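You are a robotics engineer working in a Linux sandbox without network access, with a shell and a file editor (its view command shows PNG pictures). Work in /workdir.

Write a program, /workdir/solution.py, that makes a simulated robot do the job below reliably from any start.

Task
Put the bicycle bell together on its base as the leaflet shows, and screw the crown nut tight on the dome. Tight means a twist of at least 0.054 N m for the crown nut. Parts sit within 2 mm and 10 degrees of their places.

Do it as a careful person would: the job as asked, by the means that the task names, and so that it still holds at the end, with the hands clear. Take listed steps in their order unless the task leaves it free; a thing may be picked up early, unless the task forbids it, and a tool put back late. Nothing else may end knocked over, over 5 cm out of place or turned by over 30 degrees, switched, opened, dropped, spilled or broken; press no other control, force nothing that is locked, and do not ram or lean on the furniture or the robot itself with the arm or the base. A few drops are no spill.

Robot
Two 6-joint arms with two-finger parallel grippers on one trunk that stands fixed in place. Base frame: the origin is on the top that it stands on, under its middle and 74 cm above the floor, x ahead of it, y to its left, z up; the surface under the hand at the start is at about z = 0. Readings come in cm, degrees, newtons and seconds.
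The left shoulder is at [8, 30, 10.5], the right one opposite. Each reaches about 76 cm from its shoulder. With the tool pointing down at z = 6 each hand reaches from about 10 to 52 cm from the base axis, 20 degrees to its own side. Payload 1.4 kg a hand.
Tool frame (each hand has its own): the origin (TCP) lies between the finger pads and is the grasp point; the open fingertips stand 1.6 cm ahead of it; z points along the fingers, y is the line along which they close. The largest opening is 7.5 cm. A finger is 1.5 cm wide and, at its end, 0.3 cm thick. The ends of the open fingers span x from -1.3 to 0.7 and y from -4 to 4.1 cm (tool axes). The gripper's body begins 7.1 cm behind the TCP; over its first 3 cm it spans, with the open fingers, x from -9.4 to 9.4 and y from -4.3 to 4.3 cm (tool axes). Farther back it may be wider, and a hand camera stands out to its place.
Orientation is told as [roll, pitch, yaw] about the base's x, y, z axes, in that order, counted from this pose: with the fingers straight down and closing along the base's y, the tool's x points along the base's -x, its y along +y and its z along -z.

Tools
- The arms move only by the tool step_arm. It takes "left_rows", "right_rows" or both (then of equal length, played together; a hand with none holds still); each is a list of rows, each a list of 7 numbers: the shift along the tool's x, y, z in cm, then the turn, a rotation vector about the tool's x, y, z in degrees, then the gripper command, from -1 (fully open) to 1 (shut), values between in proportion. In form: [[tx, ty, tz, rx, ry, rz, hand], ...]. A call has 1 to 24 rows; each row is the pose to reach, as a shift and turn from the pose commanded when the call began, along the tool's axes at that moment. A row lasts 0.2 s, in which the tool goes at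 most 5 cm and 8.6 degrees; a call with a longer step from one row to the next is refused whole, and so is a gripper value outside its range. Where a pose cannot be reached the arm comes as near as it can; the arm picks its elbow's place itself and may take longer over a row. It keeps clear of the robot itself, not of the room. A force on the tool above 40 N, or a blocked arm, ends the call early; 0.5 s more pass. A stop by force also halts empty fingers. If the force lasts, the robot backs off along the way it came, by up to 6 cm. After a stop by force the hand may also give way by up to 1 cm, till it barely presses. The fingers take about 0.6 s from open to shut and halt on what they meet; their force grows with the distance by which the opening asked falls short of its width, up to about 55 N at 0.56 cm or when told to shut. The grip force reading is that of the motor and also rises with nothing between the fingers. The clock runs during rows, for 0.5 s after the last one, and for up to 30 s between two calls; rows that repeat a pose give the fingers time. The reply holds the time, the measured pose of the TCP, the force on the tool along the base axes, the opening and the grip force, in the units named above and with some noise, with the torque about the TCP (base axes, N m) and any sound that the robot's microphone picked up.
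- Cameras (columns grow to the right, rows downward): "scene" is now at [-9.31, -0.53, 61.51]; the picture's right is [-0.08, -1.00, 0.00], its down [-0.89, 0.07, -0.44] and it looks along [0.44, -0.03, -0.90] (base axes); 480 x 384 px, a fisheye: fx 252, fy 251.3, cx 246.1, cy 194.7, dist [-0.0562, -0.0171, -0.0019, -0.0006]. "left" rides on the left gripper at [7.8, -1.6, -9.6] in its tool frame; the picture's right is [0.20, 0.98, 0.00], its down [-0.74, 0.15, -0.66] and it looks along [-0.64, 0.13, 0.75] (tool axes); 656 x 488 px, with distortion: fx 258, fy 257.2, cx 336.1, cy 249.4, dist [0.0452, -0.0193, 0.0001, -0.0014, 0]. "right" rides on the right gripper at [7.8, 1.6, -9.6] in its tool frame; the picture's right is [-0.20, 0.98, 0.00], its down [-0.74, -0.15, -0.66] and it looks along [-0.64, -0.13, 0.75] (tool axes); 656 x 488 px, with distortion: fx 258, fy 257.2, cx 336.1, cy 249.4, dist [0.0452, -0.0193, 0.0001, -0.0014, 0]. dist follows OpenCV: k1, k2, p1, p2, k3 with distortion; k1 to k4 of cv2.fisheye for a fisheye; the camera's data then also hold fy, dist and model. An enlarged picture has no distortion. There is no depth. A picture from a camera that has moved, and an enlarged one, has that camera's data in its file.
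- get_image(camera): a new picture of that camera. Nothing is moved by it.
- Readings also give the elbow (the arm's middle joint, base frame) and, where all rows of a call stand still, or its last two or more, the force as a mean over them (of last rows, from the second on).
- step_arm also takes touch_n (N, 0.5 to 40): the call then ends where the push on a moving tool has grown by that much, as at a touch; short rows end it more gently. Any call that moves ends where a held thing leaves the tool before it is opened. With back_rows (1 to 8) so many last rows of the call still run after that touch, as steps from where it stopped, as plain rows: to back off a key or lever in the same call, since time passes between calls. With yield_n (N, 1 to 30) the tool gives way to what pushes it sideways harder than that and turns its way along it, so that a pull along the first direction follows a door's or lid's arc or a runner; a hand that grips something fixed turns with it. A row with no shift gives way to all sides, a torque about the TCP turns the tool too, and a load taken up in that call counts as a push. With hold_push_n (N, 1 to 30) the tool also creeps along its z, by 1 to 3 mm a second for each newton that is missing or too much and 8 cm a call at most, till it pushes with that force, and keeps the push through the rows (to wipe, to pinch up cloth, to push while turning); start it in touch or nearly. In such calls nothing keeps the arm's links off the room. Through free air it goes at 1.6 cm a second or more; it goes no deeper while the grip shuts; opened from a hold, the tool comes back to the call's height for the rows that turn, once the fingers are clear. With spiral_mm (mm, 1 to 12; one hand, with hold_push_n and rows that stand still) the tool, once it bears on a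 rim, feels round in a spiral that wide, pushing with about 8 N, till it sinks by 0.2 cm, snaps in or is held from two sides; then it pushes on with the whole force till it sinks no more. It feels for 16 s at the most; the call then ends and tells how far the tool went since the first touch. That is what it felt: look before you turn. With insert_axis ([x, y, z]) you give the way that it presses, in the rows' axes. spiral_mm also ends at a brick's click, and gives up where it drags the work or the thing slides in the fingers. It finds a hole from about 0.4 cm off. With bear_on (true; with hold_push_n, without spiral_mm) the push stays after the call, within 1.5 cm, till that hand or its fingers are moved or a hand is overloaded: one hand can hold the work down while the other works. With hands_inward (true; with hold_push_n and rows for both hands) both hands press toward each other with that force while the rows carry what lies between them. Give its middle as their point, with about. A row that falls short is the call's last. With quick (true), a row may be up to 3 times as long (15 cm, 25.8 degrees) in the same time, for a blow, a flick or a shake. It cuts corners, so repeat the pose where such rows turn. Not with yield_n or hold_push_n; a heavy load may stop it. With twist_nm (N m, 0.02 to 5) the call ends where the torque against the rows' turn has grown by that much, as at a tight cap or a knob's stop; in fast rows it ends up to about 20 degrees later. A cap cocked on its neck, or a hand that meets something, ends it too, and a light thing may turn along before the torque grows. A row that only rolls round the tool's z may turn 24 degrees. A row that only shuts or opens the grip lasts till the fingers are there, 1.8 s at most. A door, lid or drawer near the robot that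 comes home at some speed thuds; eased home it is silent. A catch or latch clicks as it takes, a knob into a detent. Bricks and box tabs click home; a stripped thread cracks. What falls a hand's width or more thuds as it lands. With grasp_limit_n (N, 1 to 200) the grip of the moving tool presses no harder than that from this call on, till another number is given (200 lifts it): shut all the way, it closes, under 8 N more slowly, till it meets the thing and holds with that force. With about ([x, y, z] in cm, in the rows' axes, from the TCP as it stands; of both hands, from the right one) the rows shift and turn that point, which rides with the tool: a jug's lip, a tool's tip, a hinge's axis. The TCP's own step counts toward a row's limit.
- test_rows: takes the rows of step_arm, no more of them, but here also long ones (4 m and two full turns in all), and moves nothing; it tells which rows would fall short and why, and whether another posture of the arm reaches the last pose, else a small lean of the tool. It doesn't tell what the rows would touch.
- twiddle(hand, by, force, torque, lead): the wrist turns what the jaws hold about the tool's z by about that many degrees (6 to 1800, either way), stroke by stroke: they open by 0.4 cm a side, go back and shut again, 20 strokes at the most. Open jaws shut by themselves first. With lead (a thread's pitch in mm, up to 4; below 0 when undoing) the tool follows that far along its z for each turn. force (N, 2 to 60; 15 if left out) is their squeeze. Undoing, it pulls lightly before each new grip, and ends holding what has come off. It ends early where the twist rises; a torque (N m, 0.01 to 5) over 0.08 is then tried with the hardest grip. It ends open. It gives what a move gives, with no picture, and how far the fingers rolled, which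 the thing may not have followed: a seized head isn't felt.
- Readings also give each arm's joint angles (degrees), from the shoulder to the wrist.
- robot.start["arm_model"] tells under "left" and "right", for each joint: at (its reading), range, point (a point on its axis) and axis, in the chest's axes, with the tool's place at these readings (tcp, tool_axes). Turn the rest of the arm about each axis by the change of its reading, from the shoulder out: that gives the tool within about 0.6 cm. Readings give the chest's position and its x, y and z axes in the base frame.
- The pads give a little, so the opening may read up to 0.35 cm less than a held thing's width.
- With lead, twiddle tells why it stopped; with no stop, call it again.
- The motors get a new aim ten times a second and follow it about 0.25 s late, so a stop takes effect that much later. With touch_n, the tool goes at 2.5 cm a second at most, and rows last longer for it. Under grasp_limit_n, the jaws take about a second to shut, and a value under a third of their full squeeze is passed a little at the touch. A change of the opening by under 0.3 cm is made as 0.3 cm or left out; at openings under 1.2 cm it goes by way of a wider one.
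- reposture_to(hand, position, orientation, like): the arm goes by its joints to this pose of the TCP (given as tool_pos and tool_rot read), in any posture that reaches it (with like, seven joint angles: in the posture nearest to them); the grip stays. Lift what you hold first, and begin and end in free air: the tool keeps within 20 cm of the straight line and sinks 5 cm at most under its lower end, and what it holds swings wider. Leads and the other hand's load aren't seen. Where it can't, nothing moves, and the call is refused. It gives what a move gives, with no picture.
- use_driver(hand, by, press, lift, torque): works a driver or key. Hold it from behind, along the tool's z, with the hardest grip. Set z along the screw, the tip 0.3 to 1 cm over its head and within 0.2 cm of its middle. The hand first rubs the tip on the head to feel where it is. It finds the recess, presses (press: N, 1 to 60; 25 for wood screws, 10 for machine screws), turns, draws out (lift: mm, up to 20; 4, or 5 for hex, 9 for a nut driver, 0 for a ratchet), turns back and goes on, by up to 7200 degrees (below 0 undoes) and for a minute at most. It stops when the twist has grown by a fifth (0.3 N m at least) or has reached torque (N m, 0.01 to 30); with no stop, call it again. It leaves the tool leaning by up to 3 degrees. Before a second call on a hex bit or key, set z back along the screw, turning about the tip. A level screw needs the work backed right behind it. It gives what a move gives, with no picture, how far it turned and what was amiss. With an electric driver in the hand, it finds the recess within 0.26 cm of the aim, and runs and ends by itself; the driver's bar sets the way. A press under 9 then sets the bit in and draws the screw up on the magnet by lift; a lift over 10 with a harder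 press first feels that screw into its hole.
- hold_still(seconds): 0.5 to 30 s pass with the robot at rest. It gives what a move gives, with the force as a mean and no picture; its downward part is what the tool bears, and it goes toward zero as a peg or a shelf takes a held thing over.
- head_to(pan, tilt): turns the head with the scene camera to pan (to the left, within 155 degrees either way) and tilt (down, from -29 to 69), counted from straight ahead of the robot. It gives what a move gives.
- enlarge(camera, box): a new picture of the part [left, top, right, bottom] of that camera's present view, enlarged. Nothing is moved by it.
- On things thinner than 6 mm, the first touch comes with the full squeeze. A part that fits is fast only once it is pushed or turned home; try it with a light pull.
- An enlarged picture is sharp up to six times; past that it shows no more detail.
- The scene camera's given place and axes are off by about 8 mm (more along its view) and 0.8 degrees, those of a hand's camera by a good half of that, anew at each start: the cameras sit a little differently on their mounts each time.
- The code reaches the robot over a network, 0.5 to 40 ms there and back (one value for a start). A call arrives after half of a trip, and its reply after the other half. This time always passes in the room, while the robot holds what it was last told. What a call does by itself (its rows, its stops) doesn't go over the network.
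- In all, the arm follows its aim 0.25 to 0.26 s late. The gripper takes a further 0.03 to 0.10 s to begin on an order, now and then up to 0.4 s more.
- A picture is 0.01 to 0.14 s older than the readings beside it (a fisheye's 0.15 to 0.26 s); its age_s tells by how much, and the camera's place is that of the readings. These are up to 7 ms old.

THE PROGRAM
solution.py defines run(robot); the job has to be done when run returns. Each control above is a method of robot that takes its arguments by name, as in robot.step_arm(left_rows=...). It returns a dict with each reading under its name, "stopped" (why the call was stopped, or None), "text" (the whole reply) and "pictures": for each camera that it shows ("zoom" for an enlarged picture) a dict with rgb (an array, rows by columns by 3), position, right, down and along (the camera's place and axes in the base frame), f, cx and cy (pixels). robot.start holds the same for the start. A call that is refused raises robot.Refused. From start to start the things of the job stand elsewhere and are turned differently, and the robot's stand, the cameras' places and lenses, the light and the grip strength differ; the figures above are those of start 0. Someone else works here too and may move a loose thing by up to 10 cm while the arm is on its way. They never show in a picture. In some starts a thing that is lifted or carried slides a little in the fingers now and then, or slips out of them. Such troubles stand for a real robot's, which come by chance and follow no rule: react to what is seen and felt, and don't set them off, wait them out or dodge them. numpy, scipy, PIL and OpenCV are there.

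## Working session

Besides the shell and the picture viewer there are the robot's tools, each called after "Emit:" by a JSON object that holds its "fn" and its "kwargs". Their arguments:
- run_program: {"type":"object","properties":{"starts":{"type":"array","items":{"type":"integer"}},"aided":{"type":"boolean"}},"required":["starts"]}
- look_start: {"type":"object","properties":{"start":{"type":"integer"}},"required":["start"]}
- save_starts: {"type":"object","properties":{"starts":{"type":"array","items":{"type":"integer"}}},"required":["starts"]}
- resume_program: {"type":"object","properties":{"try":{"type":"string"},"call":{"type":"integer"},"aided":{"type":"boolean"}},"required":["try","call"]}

Start 0 reads:
time_s: 0.0
left_tool_pos: [39.82, 29.79, 13.11]
left_tool_rot: [-0.2, -0.1, 0.0]
left_ft_force: [-0.4, -0.2, -0.3]
left_ft_torque: [0.04, 0.02, 0.02]
left_gripper_width: 7.5
left_grasp_force: 0.1
left_joint angles: [0.2, 24.9, 0.0, 72.7, 82.3, 89.8, 0.3]
left_elbow: [19.09, 29.88, 34.51]
right_tool_pos: [39.84, -29.79, 13.09]
right_tool_rot: [0.2, -0.1, -0.2]
right_ft_force: [0.4, -0.2, -0.2]
right_ft_torque: [-0.01, -0.01, 0.0]
right_gripper_width: 7.5
right_grasp_force: 0.1
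right_joint angles: [0.2, 24.9, 0.0, 72.8, 82.2, 89.8, 0.4]
right_elbow: [19.1, -29.91, 34.5]
chest position: [-0.02, 0.0, 10.5]
chest axes: [[1.0, 0.0, 0.0], [0.0, 1.0, 0.0], [0.0, 0.0, 1.0]]
head pan, tilt: [-4.5, 63.6]
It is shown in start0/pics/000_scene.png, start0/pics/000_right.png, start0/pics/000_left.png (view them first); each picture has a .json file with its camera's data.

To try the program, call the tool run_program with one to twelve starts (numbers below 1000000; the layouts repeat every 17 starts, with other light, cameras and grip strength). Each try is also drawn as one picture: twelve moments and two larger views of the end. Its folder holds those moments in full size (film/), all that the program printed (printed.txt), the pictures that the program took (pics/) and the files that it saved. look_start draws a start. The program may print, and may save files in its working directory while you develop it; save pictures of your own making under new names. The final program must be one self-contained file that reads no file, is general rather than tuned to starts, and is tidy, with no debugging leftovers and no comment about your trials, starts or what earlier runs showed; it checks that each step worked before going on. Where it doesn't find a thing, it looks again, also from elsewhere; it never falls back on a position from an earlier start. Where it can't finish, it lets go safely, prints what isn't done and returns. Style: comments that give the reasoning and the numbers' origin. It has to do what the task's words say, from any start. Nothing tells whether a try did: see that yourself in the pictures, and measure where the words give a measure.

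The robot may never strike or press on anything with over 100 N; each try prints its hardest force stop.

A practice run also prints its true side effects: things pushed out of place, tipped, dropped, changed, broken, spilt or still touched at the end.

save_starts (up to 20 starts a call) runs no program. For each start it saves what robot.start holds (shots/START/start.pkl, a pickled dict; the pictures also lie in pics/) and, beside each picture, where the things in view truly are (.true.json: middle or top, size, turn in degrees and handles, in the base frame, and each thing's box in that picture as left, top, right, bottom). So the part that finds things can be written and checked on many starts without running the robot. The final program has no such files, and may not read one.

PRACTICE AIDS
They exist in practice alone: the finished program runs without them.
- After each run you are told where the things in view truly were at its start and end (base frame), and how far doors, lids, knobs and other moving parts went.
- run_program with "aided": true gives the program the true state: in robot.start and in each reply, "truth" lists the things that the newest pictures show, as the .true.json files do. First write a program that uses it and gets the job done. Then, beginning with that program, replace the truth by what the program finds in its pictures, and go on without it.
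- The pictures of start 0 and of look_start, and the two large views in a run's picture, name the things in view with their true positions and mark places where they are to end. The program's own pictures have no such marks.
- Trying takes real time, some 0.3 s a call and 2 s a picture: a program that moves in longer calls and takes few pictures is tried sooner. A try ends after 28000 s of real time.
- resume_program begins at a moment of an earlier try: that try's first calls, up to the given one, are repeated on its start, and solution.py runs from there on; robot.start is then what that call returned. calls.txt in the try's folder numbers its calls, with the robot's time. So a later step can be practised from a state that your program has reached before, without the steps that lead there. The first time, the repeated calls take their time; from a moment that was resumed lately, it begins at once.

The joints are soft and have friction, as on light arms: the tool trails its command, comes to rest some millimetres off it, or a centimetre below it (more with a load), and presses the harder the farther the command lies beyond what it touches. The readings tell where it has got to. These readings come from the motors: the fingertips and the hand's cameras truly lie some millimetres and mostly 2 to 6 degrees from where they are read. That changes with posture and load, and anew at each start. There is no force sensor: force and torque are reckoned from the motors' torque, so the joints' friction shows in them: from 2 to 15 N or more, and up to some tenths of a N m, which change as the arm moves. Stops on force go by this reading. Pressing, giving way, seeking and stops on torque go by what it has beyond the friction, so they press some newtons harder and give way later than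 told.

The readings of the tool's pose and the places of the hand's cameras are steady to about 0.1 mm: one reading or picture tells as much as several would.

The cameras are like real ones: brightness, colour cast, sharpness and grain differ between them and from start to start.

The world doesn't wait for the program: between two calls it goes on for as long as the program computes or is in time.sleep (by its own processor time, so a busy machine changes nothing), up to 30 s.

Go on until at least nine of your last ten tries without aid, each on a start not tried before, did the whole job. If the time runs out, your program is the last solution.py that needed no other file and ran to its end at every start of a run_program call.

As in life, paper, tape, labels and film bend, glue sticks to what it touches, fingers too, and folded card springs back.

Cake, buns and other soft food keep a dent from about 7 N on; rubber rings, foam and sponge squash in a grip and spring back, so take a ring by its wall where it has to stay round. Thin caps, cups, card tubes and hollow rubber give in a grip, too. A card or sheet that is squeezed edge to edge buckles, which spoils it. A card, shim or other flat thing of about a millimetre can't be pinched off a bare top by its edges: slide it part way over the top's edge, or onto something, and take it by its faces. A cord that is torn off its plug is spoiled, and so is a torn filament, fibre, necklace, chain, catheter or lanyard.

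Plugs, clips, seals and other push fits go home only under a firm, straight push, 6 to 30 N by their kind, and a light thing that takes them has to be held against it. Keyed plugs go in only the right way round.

```bash
cd /workdir; ls -laR . | head -50; cat start0/pics/*.json; nproc; free -g; python3 -c "import cv2, scipy, numpy, sys; print(cv2.__version__, scipy.__version__, numpy.__version__, sys.version)"; pip list 2>/dev/null
```

```text
.:
total 16
drwxr-xr-x  4 agent agent 4096 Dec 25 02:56 .
drwxr-xr-x 22 root  root  4096 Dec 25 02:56 ..
drwxr-xr-x  2 agent agent 4096 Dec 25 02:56 pics
drwxr-xr-x  3 agent agent 4096 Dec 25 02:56 start0

./pics:
total 8
drwxr-xr-x 2 agent agent 4096 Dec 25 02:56 .
drwxr-xr-x 4 agent agent 4096 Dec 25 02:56 ..

./start0:
total 12
drwxr-xr-x 3 agent agent 4096 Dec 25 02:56 .
drwxr-xr-x 4 agent agent 4096 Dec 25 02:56 ..
drwxr-xr-x 2 agent agent 4096 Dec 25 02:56 pics

./start0/pics:
total 1056
drwxr-xr-x 2 agent agent   4096 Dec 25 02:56 .
drwxr-xr-x 3 agent agent   4096 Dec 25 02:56 ..
-rw-r--r-- 1 agent agent    274 Jan  1  1970 000_left.json
-rw-r--r-- 1 agent agent 420257 Jan  1  1970 000_left.png
-rw-r--r-- 1 agent agent    274 Jan  1  1970 000_right.json
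-rw-r--r-- 1 agent agent 400853 Jan  1  1970 000_right.png
-rw-r--r-- 1 agent agent    274 Jan  1  1970 000_scene.json
-rw-r--r-- 1 agent agent 237153 Jan  1  1970 000_scene.png
{"position": [31.95, 28.29, 22.79], "right": [-0.2044, 0.9789, -0.0039], "down": [0.7373, 0.1566, 0.6572], "along": [0.644, 0.1315, -0.7537], "f": 258.0, "cx": 336.1, "cy": 249.4, "fy": 257.2, "dist": [0.0452, -0.0193, 0.0001, -0.0014, 0], "model": "radial", "age_s": 0.029}{"position": [32.08, -28.24, 22.6], "right": [0.2046, 0.9789, 0.0037], "down": [0.7367, -0.1565, 0.6578], "along": [0.6445, -0.132, -0.7532], "f": 258.0, "cx": 336.1, "cy": 249.4, "fy": 257.2, "dist": [0.0452, -0.0193, 0.0001, -0.0014, 0], "model": "radial", "age_s": 0.043}{"position": [-9.31, -0.53, 61.51], "right": [-0.0783, -0.9969, 0.0], "down": [-0.893, 0.0701, -0.4445], "along": [0.4432, -0.0348, -0.8958], "f": 252.0, "cx": 246.1, "cy": 194.7, "fy": 251.3, "dist": [-0.0562, -0.0171, -0.0019, -0.0006], "model": "fisheye", "age_s": 0.241}2
               total        used        free      shared  buff/cache   available
Mem:               3           0           3           0           0           3
Swap:              0           0           0
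4.12.0 1.16.1 2.3.5 3.13.15 (main, Aug  5 2026, 12:25:43) [GCC 15.3.0]
```

View /workdir/start0/pics/000_scene.png

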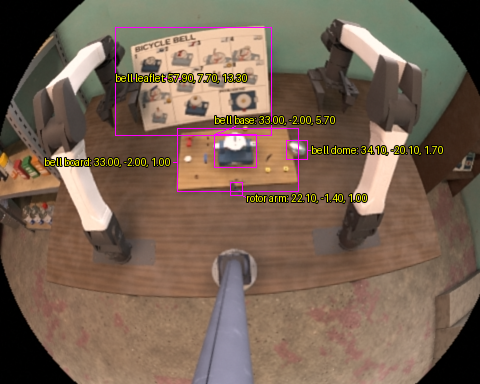

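View /workdir/start0/pics/000_right.png

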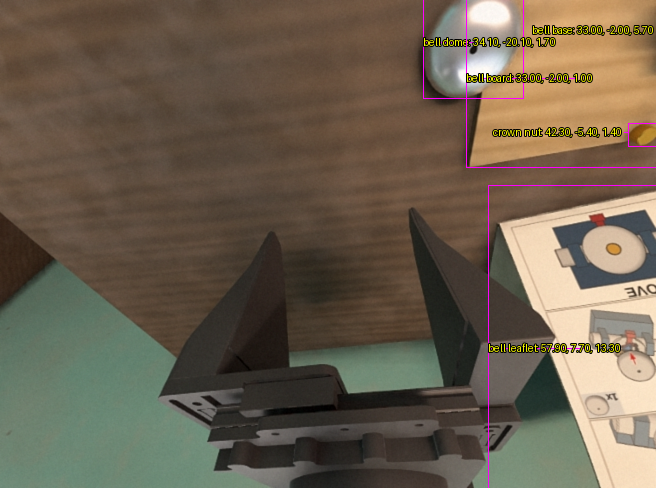

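View /workdir/start0/pics/000_left.png

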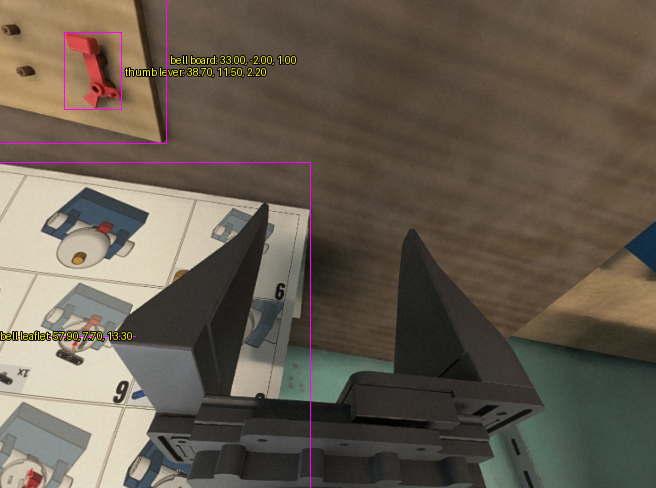

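Emit:
{"fn": "save_starts", "kwargs": {"starts": [0,1,2,3,4,5,6,7,8,9,10,11,12,13,14,15,16]}}

```text
shots/0: start.pkl, pics/000_scene.true.json, pics/000_right.true.json, pics/000_left.true.json
shots/1: start.pkl, pics/000_scene.true.json, pics/000_right.true.json, pics/000_left.true.json
shots/2: start.pkl, pics/000_scene.true.json, pics/000_right.true.json, pics/000_left.true.json
shots/3: start.pkl, pics/000_scene.true.json, pics/000_right.true.json, pics/000_left.true.json
shots/4: start.pkl, pics/000_scene.true.json, pics/000_right.true.json, pics/000_left.true.json
shots/5: start.pkl, pics/000_scene.true.json, pics/000_right.true.json, pics/000_left.true.json
shots/6: start.pkl, pics/000_scene.true.json, pics/000_right.true.json, pics/000_left.true.json
shots/7: start.pkl, pics/000_scene.true.json, pics/000_right.true.json, pics/000_left.true.json
shots/8: start.pkl, pics/000_scene.true.json, pics/000_right.true.json, pics/000_left.true.json
shots/9: start.pkl, pics/000_scene.true.json, pics/000_right.true.json, pics/000_left.true.json
shots/10: start.pkl, pics/000_scene.true.json, pics/000_right.true.json, pics/000_left.true.json
shots/11: start.pkl, pics/000_scene.true.json, pics/000_right.true.json, pics/000_left.true.json
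shots/12: start.pkl, pics/000_scene.true.json, pics/000_right.true.json, pics/000_left.true.json
shots/13: start.pkl, pics/000_scene.true.json, pics/000_right.true.json, pics/000_left.true.json
shots/14: start.pkl, pics/000_scene.true.json, pics/000_right.true.json, pics/000_left.true.json
shots/15: start.pkl, pics/000_scene.true.json, pics/000_right.true.json, pics/000_left.true.json
shots/16: start.pkl, pics/000_scene.true.json, pics/000_right.true.json, pics/000_left.true.json
```

```bash
cd /workdir; ls -R shots/0; cat shots/0/pics/*.true.json; python3 -c "
import pickle
s=pickle.load(open('shots/0/start.pkl','rb'))
for k,v in s.items():
    if k=='pictures':
        for c,p in v.items(): print(c,{a:(b if a!='rgb' else b.shape) for a,b in p.items()})
    else: print(k,':',v)
"
```

```text
shots/0:
pics
start.pkl

shots/0/pics:
000_left.json
000_left.png
000_left.true.json
000_right.json
000_right.png
000_right.true.json
000_scene.json
000_scene.png
000_scene.true.json
{"time_s": 0.0, "things": [{"name": "thumb lever", "centre": [38.7, 11.5, 2.2], "size": [2.7, 4.6, 1.0], "yaw": -90.0, "tilt": 0, "foot_top_z": [1.7, 2.7], "box": [64, 32, 121, 109]}, {"name": "rotor arm", "centre": [22.1, -1.4, 1.0], "size": [4.3, 1.1, 1.9], "yaw": -146.0, "tilt": 0, "foot_top_z": [0.0, 1.9]}, {"name": "bell dome", "centre": [34.1, -20.1, 1.7], "size": [5.8, 5.8, 2.2], "yaw": -92.0, "tilt": 12, "foot_top_z": [0.0, 3.3]}, {"name": "crown nut", "centre": [42.3, -5.4, 1.4], "size": [1.4, 1.4, 1.0], "yaw": 138.0, "tilt": 0, "foot_top_z": [0.9, 1.9]}, {"name": "bell leaflet", "centre": [57.9, 7.7, 13.3], "size": [42.0, 19.3, 26.5], "yaw": -85.0, "tilt": 0, "foot_top_z": [0.0, 26.5], "box": [-14, 162, 310, 510]}, {"name": "bell base", "centre": [33.0, -2.0, 5.7], "size": [11.2, 7.6, 9.5],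 "yaw": -90.0, "tilt": 0, "foot_top_z": [0.9, 10.4]}, {"name": "bell board", "centre": [33.0, -2.0, 1.0], "size": [33.0, 20.0, 2.0], "yaw": -90.0, "tilt": 0, "foot_top_z": [0.0, 2.0], "box": [-13, -11, 166, 143]}]}{"time_s": 0.0, "things": [{"name": "thumb lever", "centre": [38.7, 11.5, 2.2], "size": [2.7, 4.6, 1.0], "yaw": -90.0, "tilt": 0, "foot_top_z": [1.7, 2.7]}, {"name": "rotor arm", "centre": [22.1, -1.4, 1.0], "size": [4.3, 1.1, 1.9], "yaw": -146.0, "tilt": 0, "foot_top_z": [0.0, 1.9]}, {"name": "bell dome", "centre": [34.1, -20.1, 1.7], "size": [5.8, 5.8, 2.2], "yaw": -92.0, "tilt": 12, "foot_top_z": [0.0, 3.3], "box": [423, -11, 523, 98]}, {"name": "crown nut", "centre": [42.3, -5.4, 1.4], "size": [1.4, 1.4, 1.0], "yaw": 138.0, "tilt": 0, "foot_top_z": [0.9, 1.9], "box": [628, 123, 658, 146]}, {"name": "bell leaflet", "centre": [57.9, 7.7, 13.3], "size": [42.0, 19.3, 26.5], "yaw": -85.0, "tilt": 0, "foot_top_z": [0.0, 26.5], "box": [488, 185, 682, 510]}, {"name": "bell base", "centre": [33.0, -2.0, 5.7], "size": [11.2, 7.6, 9.5], "yaw": -90.0, "tilt": 0, "foot_top_z": [0.9, 10.4], "box": [657, 21, 676, 59]}, {"name": "bell board", "centre": [33.0, -2.0, 1.0], "size": [33.0, 20.0, 2.0], "yaw": -90.0, "tilt": 0, "foot_top_z": [0.0, 2.0], "box": [466, -11, 682, 167]}]}{"time_s": 0.0, "things": [{"name": "thumb lever", "centre": [38.7, 11.5, 2.2], "size": [2.7, 4.6, 1.0], "yaw": -90.0, "tilt": 0, "foot_top_z": [1.7, 2.7]}, {"name": "rotor arm", "centre": [22.1, -1.4, 1.0], "size": [4.3, 1.1, 1.9], "yaw": -146.0, "tilt": 0, "foot_top_z": [0.0, 1.9], "box": [230, 182, 242, 195]}, {"name": "bell dome", "centre": [34.1, -20.1, 1.7], "size": [5.8, 5.8, 2.2], "yaw": -92.0, "tilt": 12, "foot_top_z": [0.0, 3.3], "box": [286, 140, 307, 159]}, {"name": "crown nut", "centre":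 [42.3, -5.4, 1.4], "size": [1.4, 1.4, 1.0], "yaw": 138.0, "tilt": 0, "foot_top_z": [0.9, 1.9]}, {"name": "bell leaflet", "centre": [57.9, 7.7, 13.3], "size": [42.0, 19.3, 26.5], "yaw": -85.0, "tilt": 0, "foot_top_z": [0.0, 26.5], "box": [115, 27, 271, 135]}, {"name": "bell base", "centre": [33.0, -2.0, 5.7], "size": [11.2, 7.6, 9.5], "yaw": -90.0, "tilt": 0, "foot_top_z": [0.9, 10.4], "box": [214, 134, 256, 167]}, {"name": "bell board", "centre": [33.0, -2.0, 1.0], "size": [33.0, 20.0, 2.0], "yaw": -90.0, "tilt": 0, "foot_top_z": [0.0, 2.0], "box": [177, 128, 298, 191]}]}stopped : None
text : time_s: 0.0
left_tool_pos: [39.82, 29.79, 13.11]
left_tool_rot: [-0.2, -0.1, 0.0]
left_ft_force: [-0.4, -0.2, -0.3]
left_ft_torque: [0.04, 0.02, 0.02]
left_gripper_width: 7.5
left_grasp_force: 0.1
left_joint angles: [0.2, 24.9, 0.0, 72.7, 82.3, 89.8, 0.3]
left_elbow: [19.09, 29.88, 34.51]
right_tool_pos: [39.84, -29.79, 13.09]
right_tool_rot: [0.2, -0.1, -0.2]
right_ft_force: [0.4, -0.2, -0.2]
right_ft_torque: [-0.01, -0.01, 0.0]
right_gripper_width: 7.5
right_grasp_force: 0.1
right_joint angles: [0.2, 24.9, 0.0, 72.8, 82.2, 89.8, 0.4]
right_elbow: [19.1, -29.91, 34.5]
chest position: [-0.02, 0.0, 10.5]
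chest axes: [[1.0, 0.0, 0.0], [0.0, 1.0, 0.0], [0.0, 0.0, 1.0]]
head pan, tilt: [-4.5, 63.6]
time_s : 0.0
left_tool_pos : [39.82, 29.79, 13.11]
left_tool_rot : [-0.2, -0.1, 0.0]
left_ft_force : [-0.4, -0.2, -0.3]
left_ft_torque : [0.04, 0.02, 0.02]
left_gripper_width : 7.5
left_grasp_force : 0.1
left_joint angles : [0.2, 24.9, 0.0, 72.7, 82.3, 89.8, 0.3]
left_elbow : [19.09, 29.88, 34.51]
right_tool_pos : [39.84, -29.79, 13.09]
right_tool_rot : [0.2, -0.1, -0.2]
right_ft_force : [0.4, -0.2, -0.2]
right_ft_torque : [-0.01, -0.01, 0.0]
right_gripper_width : 7.5
right_grasp_force : 0.1
right_joint angles : [0.2, 24.9, 0.0, 72.8, 82.2, 89.8, 0.4]
right_elbow : [19.1, -29.91, 34.5]
chest position : [-0.02, 0.0, 10.5]
chest axes : [[1.0, 0.0, 0.0], [0.0, 1.0, 0.0], [0.0, 0.0, 1.0]]
head pan, tilt : [-4.5, 63.6]
scene {'position': array([-9.31, -0.53, 61.51]), 'right': array([-0.0783, -0.9969,  0.    ]), 'down': array([-0.893 ,  0.0701, -0.4445]), 'along': array([ 0.4432, -0.0348, -0.8958]), 'f': 252.0, 'cx': 246.1, 'cy': 194.7, 'fy': 251.3, 'dist': array([-0.0562, -0.0171, -0.0019, -0.0006]), 'model': 'fisheye', 'age_s': 0.241, 'rgb': (384, 480, 3)}
right {'position': array([ 32.08, -28.24,  22.6 ]), 'right': array([0.2046, 0.9789, 0.0037]), 'down': array([ 0.7367, -0.1565,  0.6578]), 'along': array([ 0.6445, -0.132 , -0.7532]), 'f': 258.0, 'cx': 336.1, 'cy': 249.4, 'fy': 257.2, 'dist': array([ 0.0452, -0.0193,  0.0001, -0.0014,  0.    ]), 'model': 'radial', 'age_s': 0.043, 'rgb': (488, 656, 3)}
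left {'position': array([31.95, 28.29, 22.79]), 'right': array([-0.2044,  0.9789, -0.0039]), 'down': array([0.7373, 0.1566, 0.6572]), 'along': array([ 0.644 ,  0.1315, -0.7537]), 'f': 258.0, 'cx': 336.1, 'cy': 249.4, 'fy': 257.2, 'dist': array([ 0.0452, -0.0193,  0.0001, -0.0014,  0.    ]), 'model': 'radial', 'age_s': 0.029, 'rgb': (488, 656, 3)}
arm_model : {'left': {'at': [0.23, 24.89, 0.0, 72.68, 82.32, 89.79, 0.28], 'range': [[-148.0, 173.0], [-88.0, 118.0], [0.0, 0.0], [2.0, 175.0], [-88.0, 88.0], [2.0, 178.0], [-118.0, 118.0]], 'point': [[6.0, 30.0, -4.09], [8.0, 29.99, 0.0], [8.0, 29.99, 0.0], [19.11, 29.95, 23.95], [44.19, 29.85, 26.67], [48.15, 29.83, 19.28], [44.21, 29.84, 15.74]], 'axis': [[0.0, 0.0, -1.0], [0.004, 1.0, 0.0], [0.0, 0.0, 0.0], [0.004, 1.0, 0.0], [0.004, 1.0, 0.0], [1.0, -0.004, 0.0019], [-0.0019, 0.0037, 1.0]], 'slides': [False, False, False, False, False, False, False], 'tcp': [39.83, 29.78, 2.63], 'tool_axes': [[-1.0, -0.0009, -0.0019], [-0.0009, 1.0, -0.0037], [0.0019, -0.0037, -1.0]]}, 'right': {'at': [0.23, 24.88, 0.0, 72.81, 82.16, 89.83, 0.38], 'range': [[-148.0, 173.0], [-88.0, 118.0], [0.0, 0.0], [2.0, 175.0], [-88.0, 88.0], [2.0, 178.0], [-118.0, 118.0]], 'point': [[6.0, -30.0, -4.09], [8.0, -29.99, 0.0], [8.0, -29.99, 0.0], [19.11, -29.94, 23.95], [44.19, -29.84, 26.62], [48.16, -29.83, 19.23], [44.22, -29.84, 15.69]], 'axis': [[0.0, 0.0, 1.0], [-0.004, 1.0, 0.0], [0.0, 0.0, 0.0], [-0.004, 1.0, 0.0], [-0.004, 1.0, 0.0], [-1.0, -0.004, -0.0026], [0.0025, 0.003, -1.0]], 'slides': [False, False, False, False, False, False, False], 'tcp': [39.85, -29.78, 2.58], 'tool_axes': [[-1.0, 0.0027, -0.0025], [0.0027, 1.0, 0.003], [0.0025, 0.003, -1.0]]}}
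```

```bash
cd /workdir; cat > solution.py <<'EOF'
import numpy as np, cv2
def save(name, p):
    cv2.imwrite(name, p['rgb'][:, :, ::-1])
def run(robot):
    r = robot.enlarge(camera='scene', box=[120, 20, 280, 140]); save('leaf_all.png', r['pictures']['zoom'])
    print({k:(v if k!='rgb' else v.shape) for k,v in r['pictures']['zoom'].items()})
    print(r['text'])
    i=0
    for y in (25, 60, 85):
        for x in (125, 165, 205):
            r = robot.enlarge(camera='scene', box=[x, y, x+70, y+55]); save(f'leaf_{i}.png', r['pictures']['zoom']); i+=1
    r = robot.enlarge(camera='scene', box=[170, 110, 315, 205]); save('board.png', r['pictures']['zoom'])
    r = robot.enlarge(camera='scene', box=[205, 120, 265, 170]); save('base.png', r['pictures']['zoom'])
    print(r['text'])
    print(r.get('truth'))
    print(dir(robot))
EOF
```

```text
(no output)
```

Emit:
{"fn": "run_program", "kwargs": {"starts": [0], "aided": true}}

```text
start 0: the program ran to its end; ended at 1 s after 12 calls; force stops 0; side effects: none; picture: runs/002_start0/film.png
truly, at the start (base frame, cm): thumb lever middle [38.7, 11.5, 2.2], turned -90.0 degrees; rotor arm middle [22.1, -1.4, 1.0], turned -146.0 degrees; bell dome middle [34.1, -20.1, 1.7], turned -92.0 degrees; crown nut middle [42.3, -5.4, 1.4], turned 138.0 degrees; bell leaflet middle [57.9, 7.7, 13.3], turned -85.0 degrees; bell base middle [33.0, -2.0, 5.7], turned -90.0 degrees; bell board middle [33.0, -2.0, 1.0], turned -90.0 degrees
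truly, at the end (base frame, cm): thumb lever middle [38.7, 11.5, 2.2], turned -90.0 degrees; lever spring middle [31.4, -11.3, 1.2], turned -36.0 degrees; keeper link middle [32.0, 6.5, 1.9], turned 0.0 degrees; rotor arm middle [22.1, -1.4, 1.0], turned -146.0 degrees; striker ring middle [26.8, -10.5, 1.9], turned -90.0 degrees; bell dome middle [34.1, -20.1, 1.7], turned -92.0 degrees; crown nut middle [42.3, -5.4, 1.4], turned 138.0 degrees; bell leaflet middle [57.9, 7.7, 13.3], turned -85.0 degrees; bell base middle [33.0, -2.0, 5.7], turned -90.0 degrees; bell board middle [33.0, -2.0, 1.0], turned -90.0 degrees
{'position': array([-9.31, -0.53, 61.51]), 'right': array([-0.0783, -0.9969,  0.    ]), 'down': array([-0.893 ,  0.0701, -0.4445]), 'along': array([ 0.4432, -0.0348, -0.8958]), 'f': 519.3, 'cx': 390.7, 'cy': 569.5, 'age_s': 0.237, 'rgb': (480, 480, 3)}
2.06 times; it has an f, cx and cy of its own
7.11 times; it has an f, cx and cy of its own
[{'name': 'thumb lever', 'centre': [38.7, 11.5, 2.2], 'size': [2.7, 4.6, 1.0], 'yaw': -90.0, 'tilt': 0, 'foot_top_z': [1.7, 2.7]}, {'name': 'lever spring', 'centre': [31.4, -11.3, 1.2], 'size': [3.2, 0.7, 0.6], 'yaw': -36.0, 'tilt': 0, 'foot_top_z': [0.9, 1.5]}, {'name': 'keeper link', 'centre': [32.0, 6.5, 1.9], 'size': [2.9, 0.8, 0.3], 'yaw': 0.0, 'tilt': 0, 'foot_top_z': [1.7, 2.0]}, {'name': 'rotor arm', 'centre': [22.1, -1.4, 1.0], 'size': [4.3, 1.1, 1.9], 'yaw': -146.0, 'tilt': 0, 'foot_top_z': [0.0, 1.9]}, {'name': 'striker ring', 'centre': [26.8, -10.5, 1.9], 'size': [1.3, 1.3, 0.4], 'yaw': -90.0, 'tilt': 0, 'foot_top_z': [1.7, 2.1]}, {'name': 'bell dome', 'centre': [34.1, -20.1, 1.7], 'size': [5.8, 5.8, 2.2], 'yaw': -92.0, 'tilt': 12, 'foot_top_z': [0.0, 3.3]}, {'name': 'crown nut', 'centre': [42.3, -5.4,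 1.4], 'size': [1.4, 1.4, 1.0], 'yaw': 138.0, 'tilt': 0, 'foot_top_z': [0.9, 1.9]}, {'name': 'bell leaflet', 'centre': [57.9, 7.7, 13.3], 'size': [42.0, 19.3, 26.5], 'yaw': -85.0, 'tilt': 0, 'foot_top_z': [0.0, 26.5]}, {'name': 'bell base', 'centre': [33.0, -2.0, 5.7], 'size': [11.2, 7.6, 9.5], 'yaw': -90.0, 'tilt': 0, 'foot_top_z': [0.9, 10.4]}, {'name': 'bell board', 'centre': [33.0, -2.0, 1.0], 'size': [33.0, 20.0, 2.0], 'yaw': -90.0, 'tilt': 0, 'foot_top_z': [0.0, 2.0]}]
['Refused', '__class__', '__delattr__', '__dict__', '__dir__', '__doc__', '__eq__', '__firstlineno__', '__format__', '__ge__', '__getattr__', '__getattribute__', '__getstate__', '__gt__', '__hash__', '__init__', '__init_subclass__', '__le__', '__lt__', '__module__', '__ne__', '__new__', '__reduce__', '__reduce_ex__', '__repr__', '__setattr__', '__sizeof__', '__static_attributes__', '__str__', '__subclasshook__', '__weakref__', '_answer', '_n', 'start']
```

```bash
cd /workdir; ls -R runs/002_start0; cat runs/002_start0/calls.txt
```

```text
runs/002_start0:
base.png
board.png
calls.txt
film
film.png
leaf_0.png
leaf_1.png
leaf_2.png
leaf_3.png
leaf_4.png
leaf_5.png
leaf_6.png
leaf_7.png
leaf_8.png
leaf_all.png
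pics
printed.txt
solution.py

runs/002_start0/film:
00_0s.png
01_0s.png
02_0s.png
03_0s.png
04_0s.png
05_0s.png
06_1s.png
07_1s.png
08_1s.png
09_1s.png
10_1s.png
11_1s.png

runs/002_start0/pics:
000_left.json
000_left.png
000_right.json
000_right.png
000_scene.json
000_scene.png
001_zoom.json
001_zoom.png
002_zoom.json
002_zoom.png
003_zoom.json
003_zoom.png
004_zoom.json
004_zoom.png
005_zoom.json
005_zoom.png
006_zoom.json
006_zoom.png
007_zoom.json
007_zoom.png
008_zoom.json
008_zoom.png
009_zoom.json
009_zoom.png
010_zoom.json
010_zoom.png
011_zoom.json
011_zoom.png
012_zoom.json
012_zoom.png
1 0.0 s enlarge
2 0.1 s enlarge
3 0.1 s enlarge
4 0.2 s enlarge
5 0.2 s enlarge
6 0.2 s enlarge
7 0.3 s enlarge
8 0.3 s enlarge
9 0.4 s enlarge
10 0.4 s enlarge
11 0.5 s enlarge
12 0.5 s enlarge
```

View /workdir/runs/002_start0/film.png

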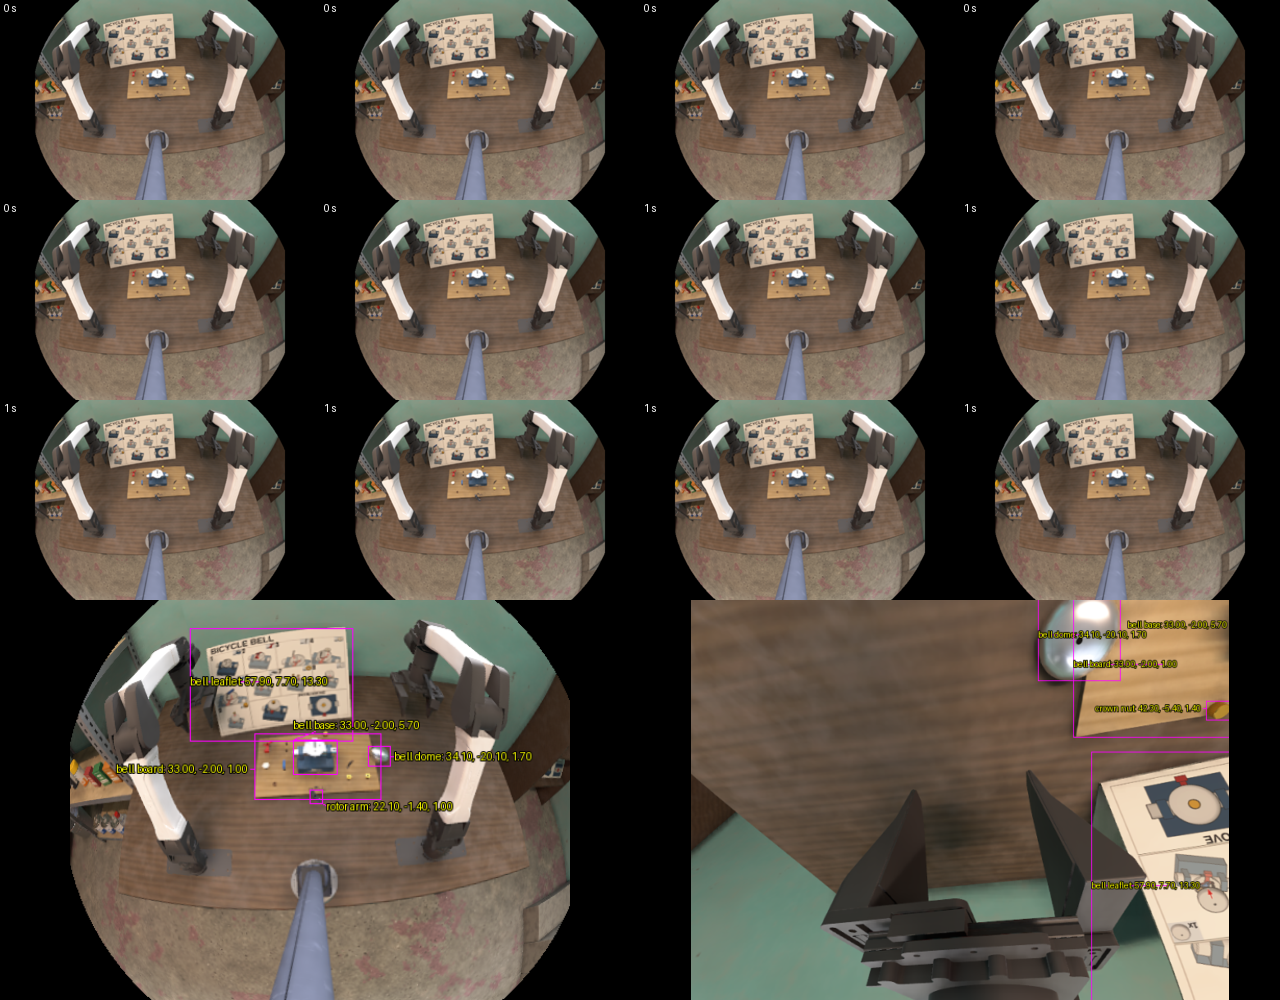

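View /workdir/runs/002_start0/leaf_all.png

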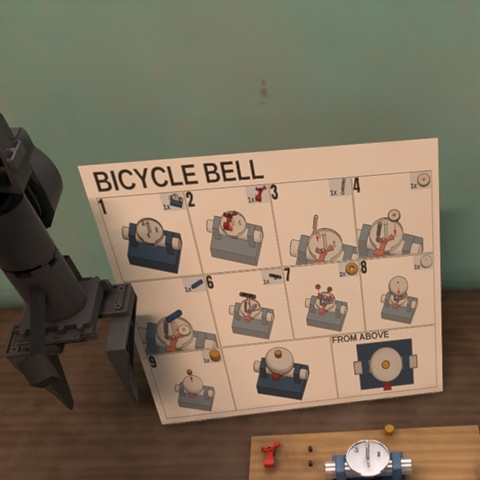

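```bash
cd /workdir; cat > mont.py <<'EOF'
import sys, cv2, numpy as np
def mont(files, out, cols=3, scale=1.0, label=True):
    ims=[cv2.imread(f) if isinstance(f,str) else f for f in files]
    if scale!=1: ims=[cv2.resize(i,None,fx=scale,fy=scale,interpolation=cv2.INTER_AREA if scale<1 else cv2.INTER_CUBIC) for i in ims]
    h=max(i.shape[0] for i in ims); w=max(i.shape[1] for i in ims)
    rows=(len(ims)+cols-1)//cols
    M=np.zeros((rows*h,cols*w,3),np.uint8)
    for k,i in enumerate(ims):
        r,c=divmod(k,cols); M[r*h:r*h+i.shape[0],c*w:c*w+i.shape[1]]=i
        if label and isinstance(files[k],str): cv2.putText(M,'/'.join(files[k].split('/')[-2:])[-40:],(c*w+3,r*h+12),0,0.4,(0,255,255),1)
    cv2.imwrite(out,M)
if __name__=='__main__':
    mont(sys.argv[4:],sys.argv[1],int(sys.argv[2]),float(sys.argv[3]))
EOF
python3 mont.py pics/m.png 3 1 runs/002_start0/leaf_[0-8].png; python3 mont.py pics/m2.png 2 1.4 runs/002_start0/board.png runs/002_start0/base.png
```

```text
(no output)
```

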